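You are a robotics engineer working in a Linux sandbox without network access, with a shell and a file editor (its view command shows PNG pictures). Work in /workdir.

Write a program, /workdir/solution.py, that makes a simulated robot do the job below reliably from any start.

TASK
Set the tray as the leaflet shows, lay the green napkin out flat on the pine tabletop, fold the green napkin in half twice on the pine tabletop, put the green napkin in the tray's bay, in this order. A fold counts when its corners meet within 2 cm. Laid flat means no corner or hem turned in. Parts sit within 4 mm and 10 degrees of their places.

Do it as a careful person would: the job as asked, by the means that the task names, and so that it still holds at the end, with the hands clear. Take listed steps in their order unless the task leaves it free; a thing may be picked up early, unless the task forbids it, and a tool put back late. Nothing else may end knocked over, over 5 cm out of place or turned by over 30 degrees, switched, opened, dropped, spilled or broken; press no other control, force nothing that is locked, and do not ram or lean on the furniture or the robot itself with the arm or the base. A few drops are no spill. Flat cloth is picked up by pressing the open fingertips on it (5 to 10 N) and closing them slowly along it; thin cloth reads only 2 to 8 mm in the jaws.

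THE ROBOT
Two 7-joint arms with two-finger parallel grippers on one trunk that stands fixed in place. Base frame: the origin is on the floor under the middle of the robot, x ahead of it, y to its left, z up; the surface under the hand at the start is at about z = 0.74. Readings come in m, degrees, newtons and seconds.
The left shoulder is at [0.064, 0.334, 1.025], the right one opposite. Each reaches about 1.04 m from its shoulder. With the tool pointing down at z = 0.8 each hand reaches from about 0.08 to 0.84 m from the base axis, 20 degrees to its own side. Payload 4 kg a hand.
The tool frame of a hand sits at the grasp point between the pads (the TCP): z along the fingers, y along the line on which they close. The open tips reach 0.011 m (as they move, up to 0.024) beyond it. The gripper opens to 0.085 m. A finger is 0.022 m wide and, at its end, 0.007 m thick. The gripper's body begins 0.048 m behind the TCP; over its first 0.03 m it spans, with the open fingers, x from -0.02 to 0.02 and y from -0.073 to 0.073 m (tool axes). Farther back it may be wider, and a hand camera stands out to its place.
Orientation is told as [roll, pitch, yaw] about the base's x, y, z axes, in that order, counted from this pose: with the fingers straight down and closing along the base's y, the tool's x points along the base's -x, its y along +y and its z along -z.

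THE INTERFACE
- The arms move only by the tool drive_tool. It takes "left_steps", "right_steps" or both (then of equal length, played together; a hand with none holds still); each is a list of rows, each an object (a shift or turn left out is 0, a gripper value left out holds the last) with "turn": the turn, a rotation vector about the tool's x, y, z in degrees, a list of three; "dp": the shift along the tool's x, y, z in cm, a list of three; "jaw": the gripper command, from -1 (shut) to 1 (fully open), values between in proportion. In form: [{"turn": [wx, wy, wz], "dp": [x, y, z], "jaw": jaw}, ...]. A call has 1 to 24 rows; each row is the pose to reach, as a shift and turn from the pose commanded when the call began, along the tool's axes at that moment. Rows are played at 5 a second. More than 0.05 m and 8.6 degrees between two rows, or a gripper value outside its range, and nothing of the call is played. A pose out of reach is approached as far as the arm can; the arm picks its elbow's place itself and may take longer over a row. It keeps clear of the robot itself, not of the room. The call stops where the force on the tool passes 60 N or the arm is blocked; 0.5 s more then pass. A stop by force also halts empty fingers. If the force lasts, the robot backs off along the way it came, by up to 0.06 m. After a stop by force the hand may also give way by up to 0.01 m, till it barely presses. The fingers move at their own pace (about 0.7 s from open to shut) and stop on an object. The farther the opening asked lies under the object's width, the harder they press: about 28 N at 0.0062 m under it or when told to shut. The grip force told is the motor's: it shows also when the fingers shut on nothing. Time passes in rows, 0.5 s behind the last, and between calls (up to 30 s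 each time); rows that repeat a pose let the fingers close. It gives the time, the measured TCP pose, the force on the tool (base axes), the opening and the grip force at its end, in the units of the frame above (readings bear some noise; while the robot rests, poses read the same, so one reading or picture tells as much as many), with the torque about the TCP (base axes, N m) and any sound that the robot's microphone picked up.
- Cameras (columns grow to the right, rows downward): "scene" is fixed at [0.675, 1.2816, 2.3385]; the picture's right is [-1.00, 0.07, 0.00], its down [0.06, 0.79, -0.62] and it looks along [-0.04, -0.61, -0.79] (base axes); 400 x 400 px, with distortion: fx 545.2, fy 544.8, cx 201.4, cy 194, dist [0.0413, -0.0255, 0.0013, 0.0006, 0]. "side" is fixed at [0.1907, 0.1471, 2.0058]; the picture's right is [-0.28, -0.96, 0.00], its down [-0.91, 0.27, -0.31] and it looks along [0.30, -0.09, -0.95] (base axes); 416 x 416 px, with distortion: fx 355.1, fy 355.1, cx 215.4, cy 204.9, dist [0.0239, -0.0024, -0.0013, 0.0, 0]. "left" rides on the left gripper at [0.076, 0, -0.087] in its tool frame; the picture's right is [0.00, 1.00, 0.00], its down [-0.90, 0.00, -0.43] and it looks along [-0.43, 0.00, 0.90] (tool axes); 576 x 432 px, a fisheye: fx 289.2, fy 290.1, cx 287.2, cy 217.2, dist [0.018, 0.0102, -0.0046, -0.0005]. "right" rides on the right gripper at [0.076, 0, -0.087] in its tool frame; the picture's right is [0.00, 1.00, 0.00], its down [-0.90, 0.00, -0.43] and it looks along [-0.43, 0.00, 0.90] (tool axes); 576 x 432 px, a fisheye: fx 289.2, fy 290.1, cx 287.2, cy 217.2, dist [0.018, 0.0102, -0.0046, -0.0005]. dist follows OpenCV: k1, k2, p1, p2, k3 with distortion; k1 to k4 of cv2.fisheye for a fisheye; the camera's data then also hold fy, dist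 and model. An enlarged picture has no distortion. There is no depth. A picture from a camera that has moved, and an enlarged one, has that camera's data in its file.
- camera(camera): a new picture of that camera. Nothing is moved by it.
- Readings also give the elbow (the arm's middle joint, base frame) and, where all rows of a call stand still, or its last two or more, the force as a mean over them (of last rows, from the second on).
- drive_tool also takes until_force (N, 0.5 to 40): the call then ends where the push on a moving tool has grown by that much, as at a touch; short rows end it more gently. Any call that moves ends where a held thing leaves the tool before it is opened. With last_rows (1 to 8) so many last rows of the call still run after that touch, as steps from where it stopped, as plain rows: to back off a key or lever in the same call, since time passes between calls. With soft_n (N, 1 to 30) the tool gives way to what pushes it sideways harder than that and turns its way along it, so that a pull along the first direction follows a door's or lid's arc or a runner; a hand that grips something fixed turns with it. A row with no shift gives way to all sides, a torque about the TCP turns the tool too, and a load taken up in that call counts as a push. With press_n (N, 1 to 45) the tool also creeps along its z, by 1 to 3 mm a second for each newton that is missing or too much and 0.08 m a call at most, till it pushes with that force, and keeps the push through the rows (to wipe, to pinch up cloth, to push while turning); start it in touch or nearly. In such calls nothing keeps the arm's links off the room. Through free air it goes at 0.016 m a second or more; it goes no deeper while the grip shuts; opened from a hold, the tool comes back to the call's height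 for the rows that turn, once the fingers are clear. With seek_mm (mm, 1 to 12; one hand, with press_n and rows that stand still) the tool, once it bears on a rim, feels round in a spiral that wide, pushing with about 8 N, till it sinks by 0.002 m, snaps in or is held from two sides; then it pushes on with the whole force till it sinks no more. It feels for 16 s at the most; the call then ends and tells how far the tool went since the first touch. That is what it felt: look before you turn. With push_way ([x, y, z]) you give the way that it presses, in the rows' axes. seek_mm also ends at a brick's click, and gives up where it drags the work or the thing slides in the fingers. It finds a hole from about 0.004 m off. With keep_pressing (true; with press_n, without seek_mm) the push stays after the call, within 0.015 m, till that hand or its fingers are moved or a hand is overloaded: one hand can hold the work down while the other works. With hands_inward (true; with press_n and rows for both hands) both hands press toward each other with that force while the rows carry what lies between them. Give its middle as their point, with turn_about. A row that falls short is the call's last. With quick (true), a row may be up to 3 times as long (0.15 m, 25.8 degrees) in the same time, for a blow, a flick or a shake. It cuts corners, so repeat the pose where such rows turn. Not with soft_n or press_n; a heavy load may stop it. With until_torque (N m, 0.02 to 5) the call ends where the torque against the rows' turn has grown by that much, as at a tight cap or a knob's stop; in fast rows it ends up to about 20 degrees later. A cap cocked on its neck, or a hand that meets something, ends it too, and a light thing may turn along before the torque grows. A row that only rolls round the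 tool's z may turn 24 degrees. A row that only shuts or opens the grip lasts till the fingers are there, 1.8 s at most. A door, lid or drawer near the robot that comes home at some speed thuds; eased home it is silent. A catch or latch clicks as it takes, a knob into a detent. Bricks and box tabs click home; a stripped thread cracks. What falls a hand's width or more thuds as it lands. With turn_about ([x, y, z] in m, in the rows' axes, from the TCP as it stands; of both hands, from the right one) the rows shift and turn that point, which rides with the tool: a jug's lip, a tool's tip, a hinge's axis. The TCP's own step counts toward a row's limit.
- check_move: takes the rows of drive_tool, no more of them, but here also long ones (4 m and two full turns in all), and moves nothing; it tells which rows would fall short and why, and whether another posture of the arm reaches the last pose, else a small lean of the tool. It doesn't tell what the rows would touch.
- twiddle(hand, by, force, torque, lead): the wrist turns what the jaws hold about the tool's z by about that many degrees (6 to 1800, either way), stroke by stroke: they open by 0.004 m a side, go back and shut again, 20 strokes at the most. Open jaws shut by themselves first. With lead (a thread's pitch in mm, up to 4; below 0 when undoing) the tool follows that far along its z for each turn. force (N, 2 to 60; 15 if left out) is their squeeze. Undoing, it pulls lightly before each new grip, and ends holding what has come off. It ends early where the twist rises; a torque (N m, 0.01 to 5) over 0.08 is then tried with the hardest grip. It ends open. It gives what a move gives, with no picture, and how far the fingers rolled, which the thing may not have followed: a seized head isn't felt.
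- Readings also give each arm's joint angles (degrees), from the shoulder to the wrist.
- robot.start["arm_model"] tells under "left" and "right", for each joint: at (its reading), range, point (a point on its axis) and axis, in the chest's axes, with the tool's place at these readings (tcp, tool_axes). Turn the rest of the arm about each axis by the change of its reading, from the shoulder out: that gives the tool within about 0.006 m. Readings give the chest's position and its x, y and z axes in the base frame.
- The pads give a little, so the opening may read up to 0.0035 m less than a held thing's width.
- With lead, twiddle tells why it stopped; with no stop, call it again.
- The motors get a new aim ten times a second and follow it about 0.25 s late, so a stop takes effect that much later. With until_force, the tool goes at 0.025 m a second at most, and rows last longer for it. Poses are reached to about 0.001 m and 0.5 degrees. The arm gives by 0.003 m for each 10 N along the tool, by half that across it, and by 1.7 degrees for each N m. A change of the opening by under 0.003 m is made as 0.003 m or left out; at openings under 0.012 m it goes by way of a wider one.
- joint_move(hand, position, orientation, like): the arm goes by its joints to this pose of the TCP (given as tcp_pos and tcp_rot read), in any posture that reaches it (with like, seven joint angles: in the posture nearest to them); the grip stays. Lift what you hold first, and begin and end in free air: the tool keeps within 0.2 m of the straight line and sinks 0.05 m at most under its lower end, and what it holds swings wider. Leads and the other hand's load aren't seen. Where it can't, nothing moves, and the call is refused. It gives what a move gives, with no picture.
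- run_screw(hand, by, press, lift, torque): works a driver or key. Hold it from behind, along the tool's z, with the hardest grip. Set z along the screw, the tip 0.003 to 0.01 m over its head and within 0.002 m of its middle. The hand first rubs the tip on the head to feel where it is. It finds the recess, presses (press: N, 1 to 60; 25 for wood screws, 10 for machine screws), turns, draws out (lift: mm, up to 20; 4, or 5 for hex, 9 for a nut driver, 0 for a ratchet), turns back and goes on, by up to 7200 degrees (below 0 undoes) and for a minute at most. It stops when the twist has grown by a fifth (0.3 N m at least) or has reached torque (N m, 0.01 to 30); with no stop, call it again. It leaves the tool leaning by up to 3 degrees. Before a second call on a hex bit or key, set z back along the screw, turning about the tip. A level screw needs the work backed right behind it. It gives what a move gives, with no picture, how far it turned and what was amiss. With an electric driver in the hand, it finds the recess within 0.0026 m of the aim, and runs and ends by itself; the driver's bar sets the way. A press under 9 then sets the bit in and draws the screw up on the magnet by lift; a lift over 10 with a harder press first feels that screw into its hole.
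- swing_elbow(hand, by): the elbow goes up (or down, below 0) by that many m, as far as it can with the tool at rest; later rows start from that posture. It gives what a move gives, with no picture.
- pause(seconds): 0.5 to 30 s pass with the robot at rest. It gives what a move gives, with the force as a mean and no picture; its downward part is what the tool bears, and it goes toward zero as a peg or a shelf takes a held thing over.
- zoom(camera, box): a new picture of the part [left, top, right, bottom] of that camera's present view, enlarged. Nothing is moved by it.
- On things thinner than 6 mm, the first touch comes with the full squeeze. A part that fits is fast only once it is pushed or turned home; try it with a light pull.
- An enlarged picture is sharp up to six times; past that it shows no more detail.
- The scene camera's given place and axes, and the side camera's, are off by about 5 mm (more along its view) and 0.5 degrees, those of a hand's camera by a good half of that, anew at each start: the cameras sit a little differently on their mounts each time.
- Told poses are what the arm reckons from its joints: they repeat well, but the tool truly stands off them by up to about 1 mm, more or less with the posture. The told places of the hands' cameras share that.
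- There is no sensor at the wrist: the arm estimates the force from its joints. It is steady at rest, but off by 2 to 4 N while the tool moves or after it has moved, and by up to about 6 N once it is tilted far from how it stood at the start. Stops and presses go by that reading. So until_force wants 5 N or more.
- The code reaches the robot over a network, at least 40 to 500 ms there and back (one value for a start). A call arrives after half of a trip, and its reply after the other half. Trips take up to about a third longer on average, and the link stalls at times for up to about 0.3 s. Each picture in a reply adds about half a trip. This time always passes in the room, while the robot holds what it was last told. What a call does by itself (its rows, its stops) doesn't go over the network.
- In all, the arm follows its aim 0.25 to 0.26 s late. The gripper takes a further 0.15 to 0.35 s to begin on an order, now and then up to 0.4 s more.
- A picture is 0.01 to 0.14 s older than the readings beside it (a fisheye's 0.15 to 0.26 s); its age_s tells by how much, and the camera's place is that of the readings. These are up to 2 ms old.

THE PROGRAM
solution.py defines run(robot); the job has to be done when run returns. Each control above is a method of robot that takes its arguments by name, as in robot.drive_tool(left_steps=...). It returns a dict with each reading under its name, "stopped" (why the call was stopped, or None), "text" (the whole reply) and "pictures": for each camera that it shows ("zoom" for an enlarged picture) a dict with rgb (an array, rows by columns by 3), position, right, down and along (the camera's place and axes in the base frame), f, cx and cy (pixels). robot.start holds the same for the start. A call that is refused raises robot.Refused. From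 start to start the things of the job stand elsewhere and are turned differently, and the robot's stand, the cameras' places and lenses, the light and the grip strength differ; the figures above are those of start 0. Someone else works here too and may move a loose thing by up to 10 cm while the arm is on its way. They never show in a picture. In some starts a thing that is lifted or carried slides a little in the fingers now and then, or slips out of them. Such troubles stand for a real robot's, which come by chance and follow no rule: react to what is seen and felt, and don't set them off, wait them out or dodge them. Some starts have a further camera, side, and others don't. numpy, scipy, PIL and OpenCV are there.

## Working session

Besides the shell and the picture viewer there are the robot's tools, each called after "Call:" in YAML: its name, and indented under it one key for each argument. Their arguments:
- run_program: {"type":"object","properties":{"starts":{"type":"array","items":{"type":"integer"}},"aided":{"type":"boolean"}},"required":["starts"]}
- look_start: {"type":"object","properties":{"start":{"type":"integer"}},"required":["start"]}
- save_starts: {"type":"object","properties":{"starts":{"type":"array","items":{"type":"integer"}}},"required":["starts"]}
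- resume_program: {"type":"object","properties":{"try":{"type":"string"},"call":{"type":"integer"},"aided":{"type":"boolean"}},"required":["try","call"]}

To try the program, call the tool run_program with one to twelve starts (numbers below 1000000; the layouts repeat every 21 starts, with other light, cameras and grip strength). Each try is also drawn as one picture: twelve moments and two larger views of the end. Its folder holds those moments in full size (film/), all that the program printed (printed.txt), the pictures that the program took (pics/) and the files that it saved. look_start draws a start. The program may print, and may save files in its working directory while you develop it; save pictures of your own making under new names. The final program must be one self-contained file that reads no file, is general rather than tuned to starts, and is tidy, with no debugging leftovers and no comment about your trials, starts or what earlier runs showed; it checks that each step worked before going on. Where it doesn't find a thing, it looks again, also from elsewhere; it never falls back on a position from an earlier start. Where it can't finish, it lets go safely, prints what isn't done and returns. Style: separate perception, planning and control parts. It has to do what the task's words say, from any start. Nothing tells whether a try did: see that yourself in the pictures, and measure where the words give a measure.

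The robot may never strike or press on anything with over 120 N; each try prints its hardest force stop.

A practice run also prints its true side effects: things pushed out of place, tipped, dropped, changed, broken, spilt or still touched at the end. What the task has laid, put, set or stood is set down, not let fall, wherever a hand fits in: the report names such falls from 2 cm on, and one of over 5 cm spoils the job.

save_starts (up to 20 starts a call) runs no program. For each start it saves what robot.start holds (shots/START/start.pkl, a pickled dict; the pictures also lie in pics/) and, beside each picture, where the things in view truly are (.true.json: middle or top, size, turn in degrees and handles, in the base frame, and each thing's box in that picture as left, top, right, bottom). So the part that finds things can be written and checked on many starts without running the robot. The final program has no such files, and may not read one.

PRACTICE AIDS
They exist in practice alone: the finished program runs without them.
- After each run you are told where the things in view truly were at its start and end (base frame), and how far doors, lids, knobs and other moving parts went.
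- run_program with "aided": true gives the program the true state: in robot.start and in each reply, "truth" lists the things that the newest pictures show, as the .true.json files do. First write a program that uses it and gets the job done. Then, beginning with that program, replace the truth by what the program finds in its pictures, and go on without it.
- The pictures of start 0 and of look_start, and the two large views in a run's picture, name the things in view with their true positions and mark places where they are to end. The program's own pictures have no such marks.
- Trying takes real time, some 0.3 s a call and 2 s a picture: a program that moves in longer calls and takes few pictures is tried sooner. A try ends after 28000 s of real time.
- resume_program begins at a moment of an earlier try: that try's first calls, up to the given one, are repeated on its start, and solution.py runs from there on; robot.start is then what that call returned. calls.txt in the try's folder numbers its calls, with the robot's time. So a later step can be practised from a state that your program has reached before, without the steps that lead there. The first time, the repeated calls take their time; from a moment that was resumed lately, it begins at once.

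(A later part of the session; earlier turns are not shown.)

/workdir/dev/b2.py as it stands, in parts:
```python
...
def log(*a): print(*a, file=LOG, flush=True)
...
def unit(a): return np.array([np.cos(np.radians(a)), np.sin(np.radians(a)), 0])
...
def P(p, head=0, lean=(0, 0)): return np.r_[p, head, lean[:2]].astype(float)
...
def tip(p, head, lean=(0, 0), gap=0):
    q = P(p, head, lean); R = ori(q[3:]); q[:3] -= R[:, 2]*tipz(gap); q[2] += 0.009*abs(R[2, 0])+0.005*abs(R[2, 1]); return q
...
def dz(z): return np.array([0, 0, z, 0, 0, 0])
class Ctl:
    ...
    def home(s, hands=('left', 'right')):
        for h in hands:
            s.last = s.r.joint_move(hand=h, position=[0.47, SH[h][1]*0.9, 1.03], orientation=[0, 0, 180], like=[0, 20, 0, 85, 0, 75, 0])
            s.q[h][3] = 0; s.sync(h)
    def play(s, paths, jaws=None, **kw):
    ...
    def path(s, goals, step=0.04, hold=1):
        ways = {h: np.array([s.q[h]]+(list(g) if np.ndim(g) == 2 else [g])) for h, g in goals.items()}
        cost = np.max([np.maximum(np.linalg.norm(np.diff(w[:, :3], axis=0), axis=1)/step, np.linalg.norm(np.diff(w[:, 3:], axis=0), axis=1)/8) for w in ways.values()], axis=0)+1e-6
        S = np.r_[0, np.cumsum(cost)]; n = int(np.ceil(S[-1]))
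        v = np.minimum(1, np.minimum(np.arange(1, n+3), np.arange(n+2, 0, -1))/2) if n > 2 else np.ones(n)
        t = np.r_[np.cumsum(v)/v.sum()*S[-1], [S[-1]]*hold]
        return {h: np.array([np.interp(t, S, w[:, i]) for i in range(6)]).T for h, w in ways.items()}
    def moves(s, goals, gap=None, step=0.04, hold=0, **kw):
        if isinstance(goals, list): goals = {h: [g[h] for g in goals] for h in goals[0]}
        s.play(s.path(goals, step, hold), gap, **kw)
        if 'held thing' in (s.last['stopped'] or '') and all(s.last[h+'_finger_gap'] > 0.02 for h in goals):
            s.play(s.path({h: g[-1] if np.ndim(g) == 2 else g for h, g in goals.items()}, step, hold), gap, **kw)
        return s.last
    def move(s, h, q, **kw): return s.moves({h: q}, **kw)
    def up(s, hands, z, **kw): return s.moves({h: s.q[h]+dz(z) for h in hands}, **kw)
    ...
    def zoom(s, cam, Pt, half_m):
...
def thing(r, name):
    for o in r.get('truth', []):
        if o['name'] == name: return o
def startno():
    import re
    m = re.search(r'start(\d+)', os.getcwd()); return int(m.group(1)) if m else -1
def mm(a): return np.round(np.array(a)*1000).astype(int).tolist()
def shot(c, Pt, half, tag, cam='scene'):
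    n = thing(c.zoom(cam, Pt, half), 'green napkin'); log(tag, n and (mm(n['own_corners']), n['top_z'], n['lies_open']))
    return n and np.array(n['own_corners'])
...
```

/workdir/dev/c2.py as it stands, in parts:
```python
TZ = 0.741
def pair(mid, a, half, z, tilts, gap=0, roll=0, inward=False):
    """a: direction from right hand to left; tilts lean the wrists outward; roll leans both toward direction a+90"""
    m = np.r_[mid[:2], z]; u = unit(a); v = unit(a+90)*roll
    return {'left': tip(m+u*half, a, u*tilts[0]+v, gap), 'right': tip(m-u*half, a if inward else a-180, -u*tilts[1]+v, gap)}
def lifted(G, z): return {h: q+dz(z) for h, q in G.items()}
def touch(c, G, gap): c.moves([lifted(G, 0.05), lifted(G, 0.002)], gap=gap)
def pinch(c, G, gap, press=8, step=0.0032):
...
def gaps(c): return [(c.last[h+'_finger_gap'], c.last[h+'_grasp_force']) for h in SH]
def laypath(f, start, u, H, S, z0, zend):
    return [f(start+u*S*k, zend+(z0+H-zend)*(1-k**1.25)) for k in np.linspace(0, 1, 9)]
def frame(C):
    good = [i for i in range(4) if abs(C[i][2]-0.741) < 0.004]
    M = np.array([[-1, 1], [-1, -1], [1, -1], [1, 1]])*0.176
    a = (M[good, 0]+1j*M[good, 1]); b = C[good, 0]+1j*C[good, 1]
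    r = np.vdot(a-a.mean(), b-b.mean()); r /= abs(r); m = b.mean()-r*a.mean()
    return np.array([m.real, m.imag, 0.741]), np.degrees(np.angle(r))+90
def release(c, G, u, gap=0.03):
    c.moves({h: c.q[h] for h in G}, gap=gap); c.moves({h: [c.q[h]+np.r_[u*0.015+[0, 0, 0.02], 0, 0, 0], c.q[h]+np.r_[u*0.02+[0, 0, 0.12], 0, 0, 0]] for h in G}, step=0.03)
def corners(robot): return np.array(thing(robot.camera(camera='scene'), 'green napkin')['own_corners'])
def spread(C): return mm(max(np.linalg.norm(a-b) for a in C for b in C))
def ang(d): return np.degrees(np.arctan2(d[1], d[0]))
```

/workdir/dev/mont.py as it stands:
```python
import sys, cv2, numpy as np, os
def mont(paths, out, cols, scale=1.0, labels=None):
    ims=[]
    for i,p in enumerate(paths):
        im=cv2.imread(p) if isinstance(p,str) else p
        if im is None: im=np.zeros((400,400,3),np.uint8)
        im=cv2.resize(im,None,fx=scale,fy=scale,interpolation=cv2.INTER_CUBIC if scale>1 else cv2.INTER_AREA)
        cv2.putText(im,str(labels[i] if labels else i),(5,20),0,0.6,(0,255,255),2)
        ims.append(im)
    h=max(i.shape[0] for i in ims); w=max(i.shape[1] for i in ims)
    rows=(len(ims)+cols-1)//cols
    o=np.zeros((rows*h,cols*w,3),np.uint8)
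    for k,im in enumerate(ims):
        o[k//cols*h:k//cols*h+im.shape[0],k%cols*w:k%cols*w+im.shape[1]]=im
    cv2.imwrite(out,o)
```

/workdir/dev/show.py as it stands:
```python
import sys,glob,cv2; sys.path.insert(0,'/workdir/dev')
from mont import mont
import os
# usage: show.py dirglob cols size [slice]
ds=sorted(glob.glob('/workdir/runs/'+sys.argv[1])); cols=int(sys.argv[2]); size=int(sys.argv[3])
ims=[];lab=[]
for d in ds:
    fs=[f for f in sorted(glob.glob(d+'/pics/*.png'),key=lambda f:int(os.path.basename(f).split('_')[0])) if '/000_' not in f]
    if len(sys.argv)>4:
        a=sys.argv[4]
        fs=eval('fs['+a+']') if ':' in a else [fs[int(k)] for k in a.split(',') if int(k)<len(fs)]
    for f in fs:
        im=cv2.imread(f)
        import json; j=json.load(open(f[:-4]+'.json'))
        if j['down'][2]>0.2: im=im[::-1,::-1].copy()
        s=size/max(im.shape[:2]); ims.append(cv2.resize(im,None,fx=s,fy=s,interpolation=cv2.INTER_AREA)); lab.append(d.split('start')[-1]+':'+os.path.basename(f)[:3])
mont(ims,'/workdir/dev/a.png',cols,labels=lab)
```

Call:
run_program:
  starts: [21]
  aided: true

```text
start 21: the program ran to its end; ended at 41 s after 18 calls; force stops 0; side effects: gt napkin is still touched; picture: runs/016_start21/film.png
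truly, at the start (base frame, m): copper cup middle [0.554, -0.364, 0.76], turned -65.0 degrees; copper cup middle [0.787, -0.336, 0.76], turned 67.0 degrees; salt shaker middle [0.378, -0.365, 0.769], turned -26.0 degrees; pepper shaker middle [0.375, -0.511, 0.769], turned -60.0 degrees; mini white pumpkin middle [0.466, -0.447, 0.76], turned -93.0 degrees; mini orange pumpkin middle [0.437, -0.367, 0.761], turned -81.0 degrees; thanks card middle [0.695, -0.387, 0.776], turned -85.0 degrees; votive candle middle [0.483, -0.529, 0.774], turned 29.0 degrees; votive candle middle [0.536, -0.445, 0.774], turned 42.0 degrees; green napkin middle [0.523, 0.171, 0.74], its own corners [[0.335, 0.346, 0.741], [0.351, -0.007, 0.741], [0.702, 0.003, 0.741], [0.686, 0.355, 0.741]], 100% lying open; pine tabletop top [0.64, 0.0, 0.74], turned -90.0 degrees; tray's bay top [0.484, -0.17, 0.748], turned -90.0 degrees; guest tray middle [0.545, -0.17, 0.753], turned -90.0 degrees; card block middle [0.695, -0.387, 0.748], turned -85.0 degrees
truly, at the end (base frame, m): copper cup middle [0.554, -0.364, 0.76], turned -65.0 degrees; copper cup middle [0.787, -0.336, 0.76], turned 67.0 degrees; salt shaker middle [0.378, -0.365, 0.769], turned -26.0 degrees; pepper shaker middle [0.375, -0.511, 0.769], turned -60.0 degrees; mini white pumpkin middle [0.466, -0.447, 0.76], turned -93.0 degrees; mini orange pumpkin middle [0.437, -0.367, 0.761], turned -81.0 degrees; thanks card middle [0.695, -0.387, 0.776], turned -85.0 degrees; votive candle middle [0.483, -0.529, 0.774], turned 29.0 degrees; votive candle middle [0.536, -0.445, 0.774], turned 42.0 degrees; green napkin middle [0.524, 0.172, 0.741], its own corners [[0.335, 0.345, 0.741], [0.357, -0.008, 0.741], [0.701, 0.003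, 0.741], [0.686, 0.356, 0.741]], 100% lying open; pine tabletop top [0.64, 0.0, 0.74], turned -90.0 degrees; tray's bay top [0.484, -0.17, 0.748], turned -90.0 degrees; guest tray middle [0.545, -0.17, 0.753], turned -90.0 degrees; tray leaflet middle [0.849, -0.05, 0.873], turned -90.0 degrees; card block middle [0.695, -0.387, 0.748], turned -85.0 degrees
```

```bash
cd /workdir; for d in runs/016_*; do cat $d/log.txt | cut -c1-250; done
```

```text
air l roll  0.10 Tx  0.124 Fy  -0.1 Fz   1.7 z 0.7649 r roll  0.19 Tx  0.420 Fy   1.8 Fz  -0.5 z 0.7653
air l roll  0.20 Tx  0.074 Fy  -0.4 Fz   1.6 z 0.7655 r roll  0.29 Tx  0.374 Fy   1.5 Fz  -0.5 z 0.7657
press l roll  0.10 Tx  0.373 Fy   0.6 Fz   7.3 z 0.7632 r roll  0.10 Tx  0.467 Fy   0.6 Fz   7.6 z 0.7637
   0 l roll  0.10 Tx  0.383 Fy   0.3 Fz   8.9 z 0.7632 r roll  0.19 Tx  0.448 Fy   0.5 Fz   7.4 z 0.7637
  -1 l roll  0.99 Tx  0.461 Fy   0.8 Fz   7.6 z 0.7636 r roll  0.68 Tx  0.475 Fy   0.1 Fz   7.3 z 0.7639
  -1 l roll  1.98 Tx  0.340 Fy   0.0 Fz   7.1 z 0.7643 r roll  1.83 Tx  0.481 Fy  -0.6 Fz   6.7 z 0.7634
   1 l roll  1.19 Tx  0.187 Fy  -1.1 Fz   7.7 z 0.7638 r roll  1.25 Tx  0.467 Fy  -0.5 Fz   8.8 z 0.7624
   1 l roll  0.10 Tx  0.101 Fy  -1.1 Fz   8.1 z 0.7633 r roll  0.48 Tx  0.177 Fy   0.2 Fz   8.7 z 0.7626
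 0.5 l roll -0.20 Tx -0.092 Fy  -0.5 Fz   8.7 z 0.7633 r roll  0.39 Tx  0.240 Fy  -0.2 Fz   8.5 z 0.7626
 0.5 l roll -0.50 Tx -0.059 Fy  -0.4 Fz   8.2 z 0.7635 r roll -0.10 Tx  0.207 Fy   1.2 Fz   7.7 z 0.7629
   1 l roll -1.29 Tx -0.218 Fy  -0.6 Fz   7.7 z 0.7638 r roll -1.06 Tx  0.239 Fy   1.9 Fz   8.9 z 0.7631
  -1 l roll -0.50 Tx -0.297 Fy  -1.3 Fz   7.3 z 0.7634 r roll -0.39 Tx  0.301 Fy   1.3 Fz   8.6 z 0.7630
  -1 l roll  0.20 Tx -0.160 Fy  -1.9 Fz   7.6 z 0.7635 r roll  0.39 Tx  0.389 Fy   0.7 Fz   7.9 z 0.7629
1.5 l roll -0.59 Tx -0.306 Fy  -0.6 Fz   8.0 z 0.7633 r roll -0.58 Tx  0.286 Fy   2.2 Fz   8.2 z 0.7630
soft l roll -0.20 Tx -0.039 Fy   0.8 Fz   8.7 z 0.7632 r roll -0.68 Tx  0.256 Fy   1.6 Fz   8.4 z 0.7630
time: 40.7
left_tcp_pos: [0.5149, 0.322, 0.7632]
left_tcp_rot: [-0.2, 7.8, -87.8]
left_force: [0.8, -0.2, 8.7]
left_mean force: [0.03, 0.04, 8.18]
left_wrist_torque: [-0.08, -0.04, -0.02]
left_finger_gap: 0.0508
left_grasp_force: 0.9
left_joint angles: [16.6, 43.6, 16.0, 104.0, -5.7, 34.8, -92.2]
left_elbow: [0.341, 0.252, 1.3279]
right_tcp_pos: [0.5265, 0.0228, 0.763]
right_tcp_rot: [-0.7, 15.0, -87.7]
right_force: [1.8, -1.7, 8.4]
right_mean force: [1.96, -1.17, 8.05]
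right_wrist_torque: [0.11, 0.27, 0.0]
right_finger_gap: 0.0516
right_grasp_force: 1.9
right_joint angles: [15.5, 54.7, -25.8, 84.0, 11.8, 38.1, 53.5]
right_elbow: [0.391, -0.244, 1.27]
left joints allow a turn about the tool's z of: [330.0, -130.0]
right joints allow a turn about the tool's z of: [280.0, -160.0]
chest position: [-0.0003, -0.0001, 1.0247]
chest axes: [[1.0, 0.0, 0.0003], [0.0, 1.0, 0.0001], [-0.0003, -0.00
```

```bash
cd /workdir
cat > dev/m.py <<'EOF'
def main(robot):
    c = Ctl(robot); v = startno(); var = v//21
    C = np.array(thing(robot.start, 'green napkin')['own_corners']); t = np.array(thing(robot.start, 'guest tray')['centre'])
    c.home()
    tl = (10, 15)
    m, a = frame(C); g = 0.06; hs = 0.158
    G = pair(m, a, hs, TZ, tl, g); c.moves(lifted(G, 0.12), gap=g)
    pinch(c, G, g, 10, 0.006); g0 = gaps(c); c.up(G, 0.02, step=0.007); log('start', v, 'p1', g0, gaps(c))
    u = -unit(0); H = 0.163
    f = lambda p, z: pair(p, 90, hs+0.001, z, tl)
    c.moves(pair(m, a, hs+0.001, TZ+H+0.01, tl), step=0.025)
    st = np.array([t[0]+0.06, t[1]+0.36, 0])
    c.moves(f(st, TZ+H+0.01), step=0.02, hold=3)
    c.moves(laypath(f, st, u, H-0.005, 0.19, TZ, 0.748), step=0.018)
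    release(c, G, u)
    C = corners(robot); log('ERR1', mm(C[3]-C[0])[:2], mm(C[2]-C[1])[:2])
    V = [(0.06, 0.008, 10, 10), (0.082, 0.008, 10, 10), (0.06, 0.02, 10, 10), (0.082, 0.016, 40, 10), (0.06, 0.008, 10, 16)]
    for k in range(5):
        g, d, ti, pr = V[(k+var) % 5]
        a = ang(C[0]+C[3]-C[1]-C[2])-90; n = unit(a)
        hem = C.mean(0)+n*(min((C[0]+C[1])@n, (C[2]+C[3])@n)/2-C.mean(0)@n)
        c.move('right', P([0.5, hem[1]-0.32, 0.88], -90, (0, -15)))
        G = {'left': tip(np.r_[(hem-n*d)[:2], 0.742], a, n*ti, g)}
        c.moves(lifted(G, 0.07), gap=g)
        pinch(c, G, g, pr, 0.006); gs = [gaps(c)[0][0]]
        for j in range(3):
            if gs[-1] < 0.005: break
            if (j+var) % 2 == 0: js = [0.022]*2+[0]*4; c.play({'left': [c.q['left']]*6}, js)
            else: c.play({'left': [c.q['left']+dz(0.007)]*7}, [0, 0.018, 0.018, 0, 0, 0, 0])
            gs.append(gaps(c)[0][0])
        c.up(G, 0.045, step=0.01); gs.append(gaps(c)[0][0])
        D = np.array(thing(c.zoom('left', c.q['left'][:3]-[0, 0, 0.04], 0.07), 'green napkin')['own_corners'])
        w = unit(a+90); mv = (D-C)@w
        c.up(G, -0.04, step=0.015); c.moves({'left': c.q['left']}, gap=0.04); c.up(G, 0.07)
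        D = corners(robot); ends = (D[0]+D[3])/2, (D[1]+D[2])/2; L = np.linalg.norm(ends[0]-ends[1])
        mid = D.mean(0)-n*0.06; aa = ang(ends[0]-ends[1])
        G = pair(mid, aa, L/2-0.035, 0.742, tl, 0.07); c.moves(lifted(G, 0.06), gap=0.07); touch(c, G, 0.07)
        c.play({h: [c.q[h]]*3 for h in G}, press_n=7)
        E = pair(np.array([st[0]-0.135, st[1], 0]), 90, 0.176-0.035+0.012, 0.742, tl, 0.07)
        for h in E: E[h][2] = c.q[h][2]
        c.moves(E, step=0.01, press_n=7); c.up(G, 0.06)
        n = thing(robot.camera(camera='scene'), 'green napkin'); C = np.array(n['own_corners'])
        log((g, d, ti, pr), mm(np.array(gs)*10), 'in: top', mm(mv[1]-mv[0]), 'bot', mm(mv[2]-mv[3]), '| flat', mm(np.linalg.norm(C[0]-C[1])), mm(np.linalg.norm(C[3]-C[2])), mm(C[3]-C[0])[:2], mm(C[2]-C[1])[:2], n['top_z'])
EOF
sed -i 's/; log(.stop:., s.last\[.stopped.\]\[:48\]); break/ break/; s/if s.last\[.stopped.\]: log(.stop:., s.last\[.stopped.\]\[:48\]); break/if s.last["stopped"]: break/' dev/b2.py; grep -n 'break' dev/b2.py
cat dev/b2.py dev/c2.py dev/m.py > solution.py
```

```text
54:            if s.last["stopped"]: break
```

Call:
run_program:
  starts: [0,21,42,63,84]
  aided: true

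```text
start 0: the program ran to its end; ended at 208 s after 101 calls; force stops 0; side effects: none; picture: runs/017_start0/film.png
truly, at the start (base frame, m): copper cup middle [0.554, -0.364, 0.76], turned -65.0 degrees; copper cup middle [0.787, -0.336, 0.76], turned 67.0 degrees; salt shaker middle [0.378, -0.364, 0.769], turned -26.0 degrees; pepper shaker middle [0.375, -0.511, 0.769], turned -60.0 degrees; mini white pumpkin middle [0.466, -0.447, 0.76], turned -93.0 degrees; mini orange pumpkin middle [0.438, -0.367, 0.761], turned -81.0 degrees; thanks card middle [0.695, -0.387, 0.776], turned -85.0 degrees; votive candle middle [0.484, -0.529, 0.774], turned 29.0 degrees; votive candle middle [0.536, -0.444, 0.774], turned 42.0 degrees; green napkin middle [0.523, 0.172, 0.74], its own corners [[0.335, 0.347, 0.741], [0.351, -0.006, 0.741], [0.702, 0.003, 0.741], [0.686, 0.356, 0.741]], 100% lying open; pine tabletop top [0.64, 0.0, 0.74], turned -90.0 degrees; tray's bay top [0.484, -0.17, 0.748], turned -90.0 degrees; card block middle [0.695, -0.387, 0.748], turned -85.0 degrees; guest tray middle [0.545, -0.17, 0.753], turned -90.0 degrees
truly, at the end (base frame, m): copper cup middle [0.554, -0.364, 0.76], turned -65.0 degrees; copper cup middle [0.787, -0.336, 0.76], turned 67.0 degrees; salt shaker middle [0.378, -0.364, 0.769], turned -26.0 degrees; pepper shaker middle [0.375, -0.511, 0.769], turned -60.0 degrees; mini white pumpkin middle [0.466, -0.447, 0.76], turned -93.0 degrees; mini orange pumpkin middle [0.438, -0.367, 0.761], turned -81.0 degrees; thanks card middle [0.695, -0.387, 0.776], turned -85.0 degrees; votive candle middle [0.484, -0.529, 0.774], turned 29.0 degrees; votive candle middle [0.536, -0.444, 0.774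], turned 42.0 degrees; green napkin middle [0.449, 0.179, 0.742], its own corners [[0.508, 0.355, 0.741], [0.51, 0.006, 0.741], [0.532, -0.001, 0.741], [0.554, 0.341, 0.741]], 52% lying open; pine tabletop top [0.64, 0.0, 0.74], turned -90.0 degrees; tray's bay top [0.484, -0.17, 0.748], turned -90.0 degrees; guest tray middle [0.545, -0.17, 0.753], turned -90.0 degrees; tray leaflet middle [0.849, -0.05, 0.873], turned -90.0 degrees

start 21: the program ran to its end; ended at 217 s after 98 calls; force stops 0; side effects: none; picture: runs/017_start21/film.png
truly, at the start (base frame, m): copper cup middle [0.554, -0.364, 0.76], turned -65.0 degrees; copper cup middle [0.787, -0.336, 0.76], turned 67.0 degrees; salt shaker middle [0.378, -0.365, 0.769], turned -26.0 degrees; pepper shaker middle [0.375, -0.511, 0.769], turned -60.0 degrees; mini white pumpkin middle [0.466, -0.447, 0.76], turned -93.0 degrees; mini orange pumpkin middle [0.437, -0.367, 0.761], turned -81.0 degrees; thanks card middle [0.695, -0.387, 0.776], turned -85.0 degrees; votive candle middle [0.483, -0.529, 0.774], turned 29.0 degrees; votive candle middle [0.536, -0.445, 0.774], turned 42.0 degrees; green napkin middle [0.523, 0.171, 0.74], its own corners [[0.335, 0.346, 0.741], [0.351, -0.007, 0.741], [0.702, 0.003, 0.741], [0.686, 0.355, 0.741]], 100% lying open; pine tabletop top [0.64, 0.0, 0.74], turned -90.0 degrees; tray's bay top [0.484, -0.17, 0.748], turned -90.0 degrees; guest tray middle [0.545, -0.17, 0.753], turned -90.0 degrees; card block middle [0.695, -0.387, 0.748], turned -85.0 degrees
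truly, at the end (base frame, m): copper cup middle [0.554, -0.364, 0.76], turned -65.0 degrees; copper cup middle [0.787, -0.336, 0.76], turned 67.0 degrees; salt shaker middle [0.378, -0.365, 0.769], turned -26.0 degrees; pepper shaker middle [0.375, -0.511, 0.769], turned -60.0 degrees; mini white pumpkin middle [0.466, -0.447, 0.76], turned -93.0 degrees; mini orange pumpkin middle [0.437, -0.367, 0.761], turned -81.0 degrees; thanks card middle [0.695, -0.387, 0.776], turned -85.0 degrees; votive candle middle [0.483, -0.529, 0.774], turned 29.0 degrees; votive candle middle [0.536, -0.445, 0.774], turned 42.0 degrees; green napkin middle [0.446, 0.168, 0.743], its own corners [[0.511, 0.358, 0.741], [0.519, 0.018, 0.741], [0.534, 0.0, 0.741], [0.537, 0.333, 0.741]], 51% lying open; pine tabletop top [0.64, 0.0, 0.74], turned -90.0 degrees; tray's bay top [0.484, -0.17, 0.748], turned -90.0 degrees; guest tray middle [0.545, -0.17, 0.753], turned -90.0 degrees; tray leaflet middle [0.849, -0.05, 0.873], turned -90.0 degrees

start 42: the program ran to its end; ended at 124 s after 47 calls; force stops 1, the hardest at 60 N; side effects: none; picture: runs/017_start42/film.png
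truly, at the start (base frame, m): copper cup middle [0.554, -0.364, 0.76], turned -65.0 degrees; copper cup middle [0.787, -0.336, 0.76], turned 67.0 degrees; salt shaker middle [0.378, -0.365, 0.769], turned -26.0 degrees; pepper shaker middle [0.375, -0.511, 0.769], turned -60.0 degrees; mini white pumpkin middle [0.466, -0.447, 0.76], turned -93.0 degrees; mini orange pumpkin middle [0.437, -0.367, 0.761], turned -81.0 degrees; thanks card middle [0.695, -0.387, 0.776], turned -85.0 degrees; votive candle middle [0.483, -0.529, 0.774], turned 29.0 degrees; votive candle middle [0.536, -0.445, 0.774], turned 42.0 degrees; green napkin middle [0.523, 0.171, 0.74], its own corners [[0.335, 0.346, 0.741], [0.351, -0.007, 0.741], [0.702, 0.003, 0.741], [0.686, 0.355, 0.741]], 100% lying open; pine tabletop top [0.64, 0.0, 0.74], turned -90.0 degrees; tray's bay top [0.484, -0.17, 0.748], turned -90.0 degrees; guest tray middle [0.545, -0.17, 0.753], turned -90.0 degrees; card block middle [0.695, -0.387, 0.748], turned -85.0 degrees; tray leaflet middle [0.849, -0.05, 0.873], turned -90.0 degrees
truly, at the end (base frame, m): copper cup middle [0.554, -0.364, 0.76], turned -65.0 degrees; copper cup middle [0.787, -0.336, 0.76], turned 67.0 degrees; salt shaker middle [0.378, -0.365, 0.769], turned -26.0 degrees; pepper shaker middle [0.375, -0.511, 0.769], turned -60.0 degrees; mini white pumpkin middle [0.466, -0.447, 0.76], turned -93.0 degrees; mini orange pumpkin middle [0.437, -0.367, 0.761], turned -81.0 degrees; thanks card middle [0.695, -0.387, 0.776], turned -85.0 degrees; votive candle middle [0.483, -0.529, 0.774], turned 29.0 degrees; votive candle middle [0.536, -0.445, 0.774], turned 42.0 degrees; green napkin middle [0.445, 0.194, 0.747], its own corners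 [[0.495, 0.353, 0.741], [0.53, 0.032, 0.742], [0.474, 0.05, 0.741], [0.481, 0.326, 0.742]], 38% lying open; pine tabletop top [0.64, 0.0, 0.74], turned -90.0 degrees; tray's bay top [0.484, -0.17, 0.748], turned -90.0 degrees; guest tray middle [0.545, -0.17, 0.753], turned -90.0 degrees; tray leaflet middle [0.849, -0.05, 0.873], turned -90.0 degrees

start 63: the program ran to its end; ended at 90 s after 32 calls; force stops 1, the hardest at 65 N; side effects: none; picture: runs/017_start63/film.png
truly, at the start (base frame, m): copper cup middle [0.554, -0.364, 0.76], turned -65.0 degrees; copper cup middle [0.787, -0.336, 0.76], turned 67.0 degrees; salt shaker middle [0.378, -0.365, 0.769], turned -26.0 degrees; pepper shaker middle [0.375, -0.511, 0.769], turned -60.0 degrees; mini white pumpkin middle [0.466, -0.447, 0.76], turned -93.0 degrees; mini orange pumpkin middle [0.437, -0.367, 0.761], turned -81.0 degrees; thanks card middle [0.695, -0.387, 0.776], turned -85.0 degrees; votive candle middle [0.483, -0.529, 0.774], turned 29.0 degrees; votive candle middle [0.536, -0.445, 0.774], turned 42.0 degrees; green napkin middle [0.523, 0.171, 0.74], its own corners [[0.335, 0.346, 0.741], [0.351, -0.007, 0.741], [0.702, 0.003, 0.741], [0.686, 0.355, 0.741]], 100% lying open; pine tabletop top [0.64, 0.0, 0.74], turned -90.0 degrees; tray's bay top [0.484, -0.17, 0.748], turned -90.0 degrees; guest tray middle [0.545, -0.17, 0.753], turned -90.0 degrees; card block middle [0.695, -0.387, 0.748], turned -85.0 degrees; tray leaflet middle [0.849, -0.05, 0.873], turned -90.0 degrees
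truly, at the end (base frame, m): copper cup middle [0.554, -0.364, 0.76], turned -65.0 degrees; copper cup middle [0.787, -0.336, 0.76], turned 67.0 degrees; salt shaker middle [0.378, -0.365, 0.769], turned -26.0 degrees; pepper shaker middle [0.375, -0.511, 0.769], turned -60.0 degrees; mini white pumpkin middle [0.466, -0.447, 0.76], turned -93.0 degrees; mini orange pumpkin middle [0.437, -0.367, 0.761], turned -81.0 degrees; thanks card middle [0.695, -0.387, 0.776], turned -85.0 degrees; votive candle middle [0.483, -0.529, 0.774], turned 29.0 degrees; votive candle middle [0.536, -0.445, 0.774], turned 42.0 degrees; green napkin middle [0.473, 0.172, 0.747], its own corners [[0.521, 0.344, 0.741], [0.556, 0.009, 0.742], [0.578, 0.113, 0.741], [0.472, 0.363, 0.753]], 40% lying open; pine tabletop top [0.64, 0.0, 0.74], turned -90.0 degrees; tray's bay top [0.484, -0.17, 0.748], turned -90.0 degrees; guest tray middle [0.545, -0.17, 0.753], turned -90.0 degrees; tray leaflet middle [0.849, -0.05, 0.873], turned -90.0 degrees; card block middle [0.695, -0.387, 0.748], turned -85.0 degrees

start 84: the program ran to its end; ended at 88 s after 30 calls; force stops 0; side effects: none; picture: runs/017_start84/film.png
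truly, at the start (base frame, m): copper cup middle [0.554, -0.364, 0.76], turned -65.0 degrees; copper cup middle [0.787, -0.336, 0.76], turned 67.0 degrees; salt shaker middle [0.378, -0.365, 0.769], turned -26.0 degrees; pepper shaker middle [0.375, -0.511, 0.769], turned -60.0 degrees; mini white pumpkin middle [0.466, -0.447, 0.76], turned -93.0 degrees; mini orange pumpkin middle [0.437, -0.367, 0.761], turned -81.0 degrees; thanks card middle [0.695, -0.387, 0.776], turned -85.0 degrees; votive candle middle [0.483, -0.529, 0.774], turned 29.0 degrees; votive candle middle [0.536, -0.445, 0.774], turned 42.0 degrees; green napkin middle [0.523, 0.171, 0.74], its own corners [[0.335, 0.346, 0.741], [0.351, -0.007, 0.741], [0.702, 0.003, 0.741], [0.686, 0.355, 0.741]], 100% lying open; pine tabletop top [0.64, 0.0, 0.74], turned -90.0 degrees; tray's bay top [0.484, -0.17, 0.748], turned -90.0 degrees; guest tray middle [0.545, -0.17, 0.753], turned -90.0 degrees; tray leaflet middle [0.849, -0.05, 0.873], turned -90.0 degrees; card block middle [0.695, -0.387, 0.748], turned -85.0 degrees
truly, at the end (base frame, m): copper cup middle [0.554, -0.364, 0.76], turned -65.0 degrees; copper cup middle [0.787, -0.336, 0.76], turned 67.0 degrees; salt shaker middle [0.378, -0.365, 0.769], turned -26.0 degrees; pepper shaker middle [0.375, -0.511, 0.769], turned -60.0 degrees; mini white pumpkin middle [0.466, -0.447, 0.76], turned -93.0 degrees; mini orange pumpkin middle [0.437, -0.367, 0.761], turned -81.0 degrees; thanks card middle [0.695, -0.387, 0.776], turned -85.0 degrees; votive candle middle [0.483, -0.529, 0.774], turned 29.0 degrees; votive candle middle [0.536, -0.445, 0.774], turned 42.0 degrees; green napkin middle [0.456, 0.136, 0.747], its own corners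 [[0.476, 0.311, 0.741], [0.566, -0.009, 0.742], [0.479, -0.042, 0.741], [0.483, 0.277, 0.742]], 34% lying open; pine tabletop top [0.64, 0.0, 0.74], turned -90.0 degrees; tray's bay top [0.484, -0.17, 0.748], turned -90.0 degrees; guest tray middle [0.545, -0.17, 0.753], turned -90.0 degrees; tray leaflet middle [0.849, -0.05, 0.873], turned -90.0 degrees; card block middle [0.695, -0.387, 0.748], turned -85.0 degrees
```

```bash
cd /workdir; for d in runs/017_*; do cat $d/log.txt | cut -c1-170; done; python3 dev/show.py '017_*' 5 300 1::3
```

```text
start 0 p1 [(0.0024, 6.9), (0.0028, 7.4)] [(0.0024, 7.2), (0.0028, 7.4)]
ERR1 [-1, -5] [2, -5]
(0.06, 0.008, 10, 10) [84, 68, 24, 24] in: top 27 bot 100 | flat 349 346 [12, -6] [5, -3] 0.761
(0.082, 0.008, 10, 10) [28, 28] in: top 63 bot 122 | flat 341 343 [28, -13] [11, -15] 0.755
(0.06, 0.02, 10, 10) [108, 84, 80, 80, 80] in: top 71 bot 117 | flat 342 337 [31, -17] [20, -12] 0.757
(0.082, 0.016, 40, 10) [44, 32] in: top 111 bot 128 | flat 335 323 [22, -34] [10, -22] 0.759
(0.06, 0.008, 10, 16) [28, 24] in: top 5 bot 55 | flat 349 343 [46, -14] [22, -7] 0.763
start 21 p1 [(0.0027, 5.5), (0.0027, 6.0)] [(0.0024, 3.7), (0.0024, 4.9)]
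ERR1 [2, -3] [18, -4]
(0.082, 0.008, 10, 10) [35, 19] in: top 48 bot 103 | flat 343 348 [11, -8] [33, -13] 0.755
(0.06, 0.02, 10, 10) [84, 32, 32] in: top 83 bot 143 | flat 343 344 [-16, -27] [-1, -28] 0.796
(0.082, 0.016, 40, 10) [59, 32, 32] in: top 130 bot 153 | flat 340 341 [7, -16] [3, -17] 0.756
(0.06, 0.008, 10, 16) [19, 19] in: top 3 bot 80 | flat 345 331 [22, -8] [29, 6] 0.754
(0.06, 0.008, 10, 10) [41, 32] in: top 59 bot 98 | flat 340 333 [26, -25] [15, -18] 0.758
start 42 p1 [(0.0034, 5.5), (0.0027, 7.6)] [(0.0019, 41.0), (0.0027, 7.9)]
ERR1 [2, -7] [5, -8]
(0.06, 0.02, 10, 10) [87, 23, 23] in: top 82 bot 111 | flat 341 339 [18, -7] [12, -5] 0.761
(0.082, 0.016, 40, 10) [46, 30] in: top 93 bot 141 | flat 338 336 [-9, -27] [-22, -25] 0.804
short right [  0.5    -0.133   0.88  -90.      0.    -15.   ] [  0.476   0.032   0.835 -95.409  -0.419 -20.655] 0.493 stopped in row 4 (right hand): the force on the tool
, in play
    if not s.ok: raise RuntimeError('short')
                 ^^^^^^^^^^^^^^^^^^^^^^^^^^^
RuntimeError: short

start 63 p1 [(0.0029, 5.5), (0.0029, 3.4)] [(0.0025, 4.2), (0.0029, 3.8)]
ERR1 [4, -7] [3, -7]
(0.082, 0.016, 40, 10) [104, 104, 104, 29, 29] in: top 114 bot 130 | flat 344 350 [-2, -3] [4, -9] 0.796
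short right [  0.5    -0.132   0.88  -90.      0.    -15.   ] [  0.479  -0.015   0.884 -91.527   3.085 -26.813] 0.486 stopped in row 7 (right hand): the force on the tool
, in play
    if not s.ok: raise RuntimeError('short')
                 ^^^^^^^^^^^^^^^^^^^^^^^^^^^
RuntimeError: short

start 84 p1 [(0.0033, 11.1), (0.0033, 6.2)] [(0.003, 9.7), (0.003, 6.1)]
ERR1 [2, -8] [1, -6]
(0.06, 0.008, 10, 16) [59, 19, 19] in: top 14 bot 91 | flat 339 343 [8, -5] [-3, -9] 0.805
short right [  0.5    -0.136   0.88  -90.      0.    -15.   ] [  0.488  -0.031   0.872 -99.597  -1.46  -24.407] 0.47 stopped in row 7 (right hand): the arm was blocked; t
, in play
    if not s.ok: raise RuntimeError('short')
                 ^^^^^^^^^^^^^^^^^^^^^^^^^^^
RuntimeError: short
```

View /workdir/dev/a.png

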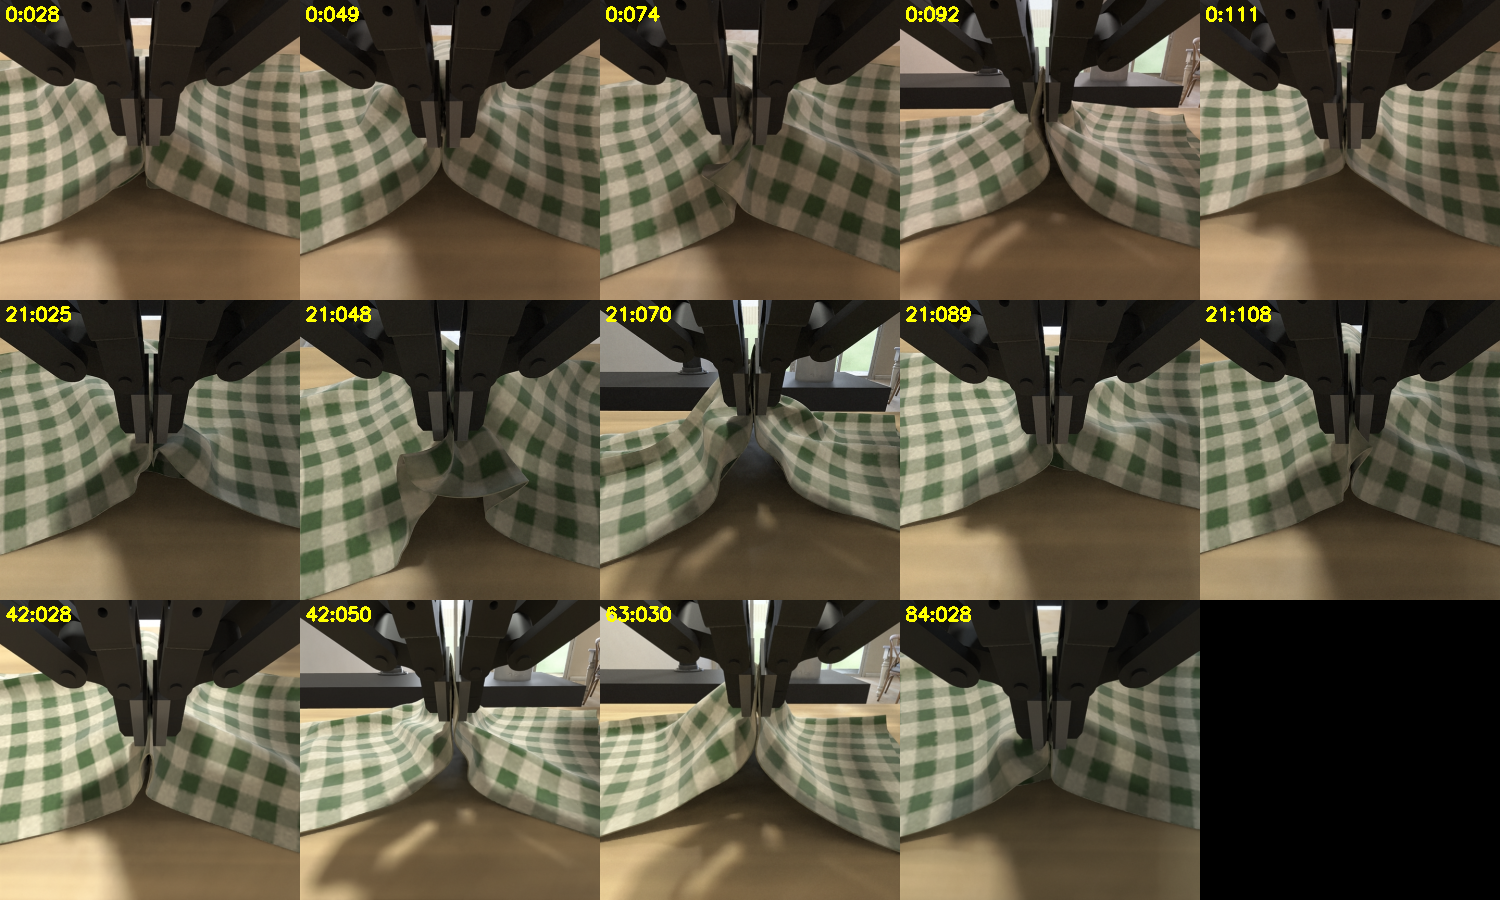

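```bash
cd /workdir
ls runs/017_start63/film; python3 - <<'EOF'
import sys,glob,cv2; sys.path.insert(0,'dev')
from mont import mont
ims=[]
for s in (63,84):
    fs=sorted(glob.glob(f'runs/017_start{s}/film/*'))
    for f in fs[-2:]:
        im=cv2.imread(f); ims.append(cv2.resize(im,(600,int(600*im.shape[0]/im.shape[1]))))
mont(ims,'dev/a.png',4)
EOF
```

```text
00_0s.png
01_16s.png
02_21s.png
03_40s.png
04_45s.png
05_54s.png
06_60s.png
07_71s.png
08_77s.png
09_82s.png
10_88s.png
11_90s.png
```

View /workdir/dev/a.png

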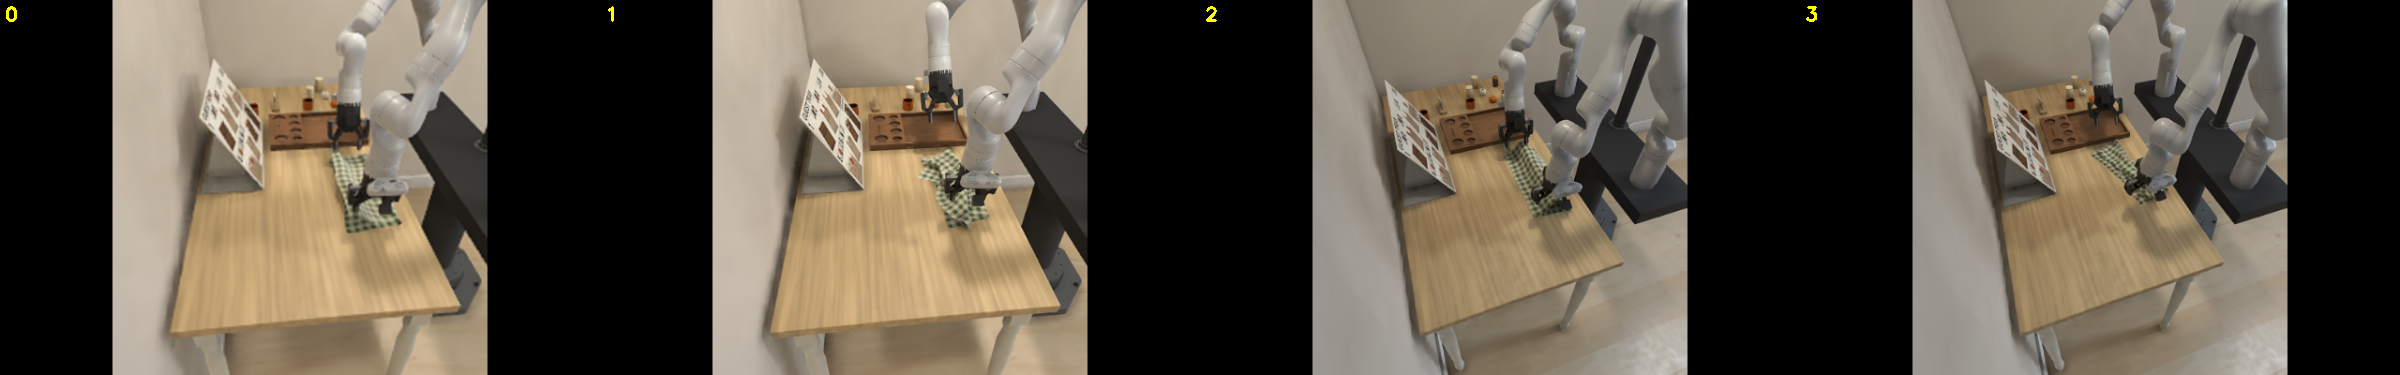

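```bash
cd /workdir; cat >> dev/c2.py <<'EOF'
def grab(c, G, g, tag, press=10):
    pinch(c, G, g, press, 0.006); gs = [[x[0] for x in gaps(c)]]
    for j in range(5):
        wide = [h for h in G if c.last[h+'_finger_gap'] > 0.0048]
        if not wide: break
        if j == 0: c.play({h: [c.q[h]]*3 for h in wide}, 0)
        elif j % 2: c.play({h: [c.q[h]+dz(0.006)]*4+[c.q[h]]*3 for h in wide}, [0, 0.018, 0.018, 0, 0, 0, 0])
        else: c.play({h: [c.q[h]]*6 for h in wide}, [0.024]*2+[0]*4)
        gs.append([x[0] for x in gaps(c)])
    c.up(G, 0.02, step=0.007); gs.append([x[0] for x in gaps(c)]); log(tag, mm(np.array(gs)*10))
EOF
cat > dev/m.py <<'EOF'
def main(robot):
    c = Ctl(robot); v = startno(); var = v//21
    C = np.array(thing(robot.start, 'green napkin')['own_corners']); t = np.array(thing(robot.start, 'guest tray')['centre'])
    g3 = [0.045, 0.06, 0.08][var % 3]; t1 = [(10, 20), (30, 30)][var//3]
    log('start', v, g3, t1)
    c.home()
    m, a = frame(C)
    goal = np.array([t[0]-0.02, t[1]+0.32, TZ])
    g = 0.06; tl = (5, 20)
    G = pair(m, a, 0.13, TZ, tl, g)
    c.moves([lifted(G, 0.12), lifted(G, 0.04), lifted(G, 0.002)], gap=g)
    c.play({h: [c.q[h]]*3 for h in G}, press_n=6)
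    E = pair(goal, 90, 0.13, TZ, tl, g)
    for h in E: E[h][2] = c.q[h][2]
    c.moves(E, step=0.014, press_n=6)
    c.up(E, 0.05); C = corners(robot)
    m, a = frame(C); hs = 0.158; tl = t1
    grab(c, pair(m, a, hs, TZ, tl, g), g, 'p1')
    u = -unit(0); L = 0.178-g/2
    f = lambda p, z, r=0: pair(p, 90, hs+0.001, z, tl, roll=r)
    st = np.array([t[0]+0.06, t[1]+0.325, 0])
    c.moves([pair(m, a, hs+0.001, TZ+L+0.02, tl), f(st, TZ+L+0.02, 10)], step=0.022, hold=2)
    c.moves(laypath(lambda p, z: f(p, z, 10), st, u, L+0.012, 0.19, TZ, 0.748), step=0.018)
    release(c, G, u)
    C = corners(robot); log('ERR1', mm(C[3]-C[0])[:2], mm(C[2]-C[1])[:2])
    a = ang(C[0]+C[3]-C[1]-C[2])-90; m = C.mean(0)-unit(a)*0.085
    g = 0.075; q = tip(np.r_[m[:2], 0.742], a, (0, 0), g)
    c.moves({'left': q+dz(0.08), 'right': P([t[0]-0.05, t[1]-0.02, 0.92], -90, (0, -20))}, gap=g)
    c.move('left', q+dz(0.002)); c.play({'left': [c.q['left']]*3}, press_n=6)
    e = c.q['left'].copy(); e[:2] = t[0]-0.01, t[1]+0.315; e2 = e.copy(); e2[3] = 90; e2[1] = t[1]+0.30
    c.move('left', [e, e2], step=0.014, press_n=6); c.up(['left'], 0.06)
    D = corners(robot); C = D; log('TWIST', mm(C[3]-C[0])[:2], mm(C[2]-C[1])[:2])
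    a = ang(C[1]+C[2]-C[0]-C[3])+90; n = unit(a)
    hem = C.mean(0)+n*(min((C[0]+C[1])@n, (C[2]+C[3])@n)/2-C.mean(0)@n)
    g = 0.082; tl = (42, 42); hs = 0.083-0.017; m = hem-n*0.083
    G = pair(m, a, hs, 0.742, tl, g)
    c.moves(lifted(G, 0.07), gap=g); grab(c, G, g, 'p2')
    f = lambda p, z, r=0: pair(p, 90, hs+0.001, z, tl, roll=r)
    L = 0.178-g/2; st = np.array([t[0]+0.06, t[1]+0.27, 0])
    c.moves([pair(m, a, hs+0.001, TZ+L+0.02, tl), f(st, TZ+L+0.02, 10)], step=0.022, hold=2); shot(c, st+[0, 0, 0.82], 0.13, 'lifted')
    c.moves(laypath(lambda p, z: f(p, z, 10), st, u, L+0.012, 0.19, TZ, 0.75), step=0.018)
    release(c, G, u)
    C = shot(c, st+u*0.14+[0, 0, TZ], 0.14, 'fold2'); log('ERR2', spread(C), 'hem-spine', mm((C.mean(0)-st-u*0.19)@u), mm(C.mean(0)[1]-st[1]))
    hem = C.mean(0); g = g3; back = 0.168-0.0115-g/2
    m = hem+u*back; m[1] = st[1]
    G = pair(m, 90, hs, 0.745, tl, g)
    c.moves(lifted(G, 0.08), gap=g); grab(c, G, g, 'p3')
    L = back-g/2+0.003; top = 0.77+L+0.02
    c.moves(f(m, top), step=0.022); shot(c, m+[0, 0, 0.09], 0.13, 'lifted')
    st = np.array([t[0]+0.02, t[1], 0])
    c.moves([f(np.r_[m[0], t[1]+0.1], top), f(st, top, 10)], step=0.025, hold=3)
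    c.moves(laypath(lambda p, z: f(p, z, 10), st, u, L+0.012, L+0.05, 0.749, 0.76), step=0.018)
    release(c, G, u)
    c.moves(pair(t, 90, 0.18, 0.9, (20, 20), g, roll=10), gap=g)
    C = shot(c, t-[0.06, 0, 0], 0.15, 'bay'); log('ERR3', spread(C))
EOF
cat dev/b2.py dev/c2.py dev/m.py > solution.py
```

```text
(no output)
```

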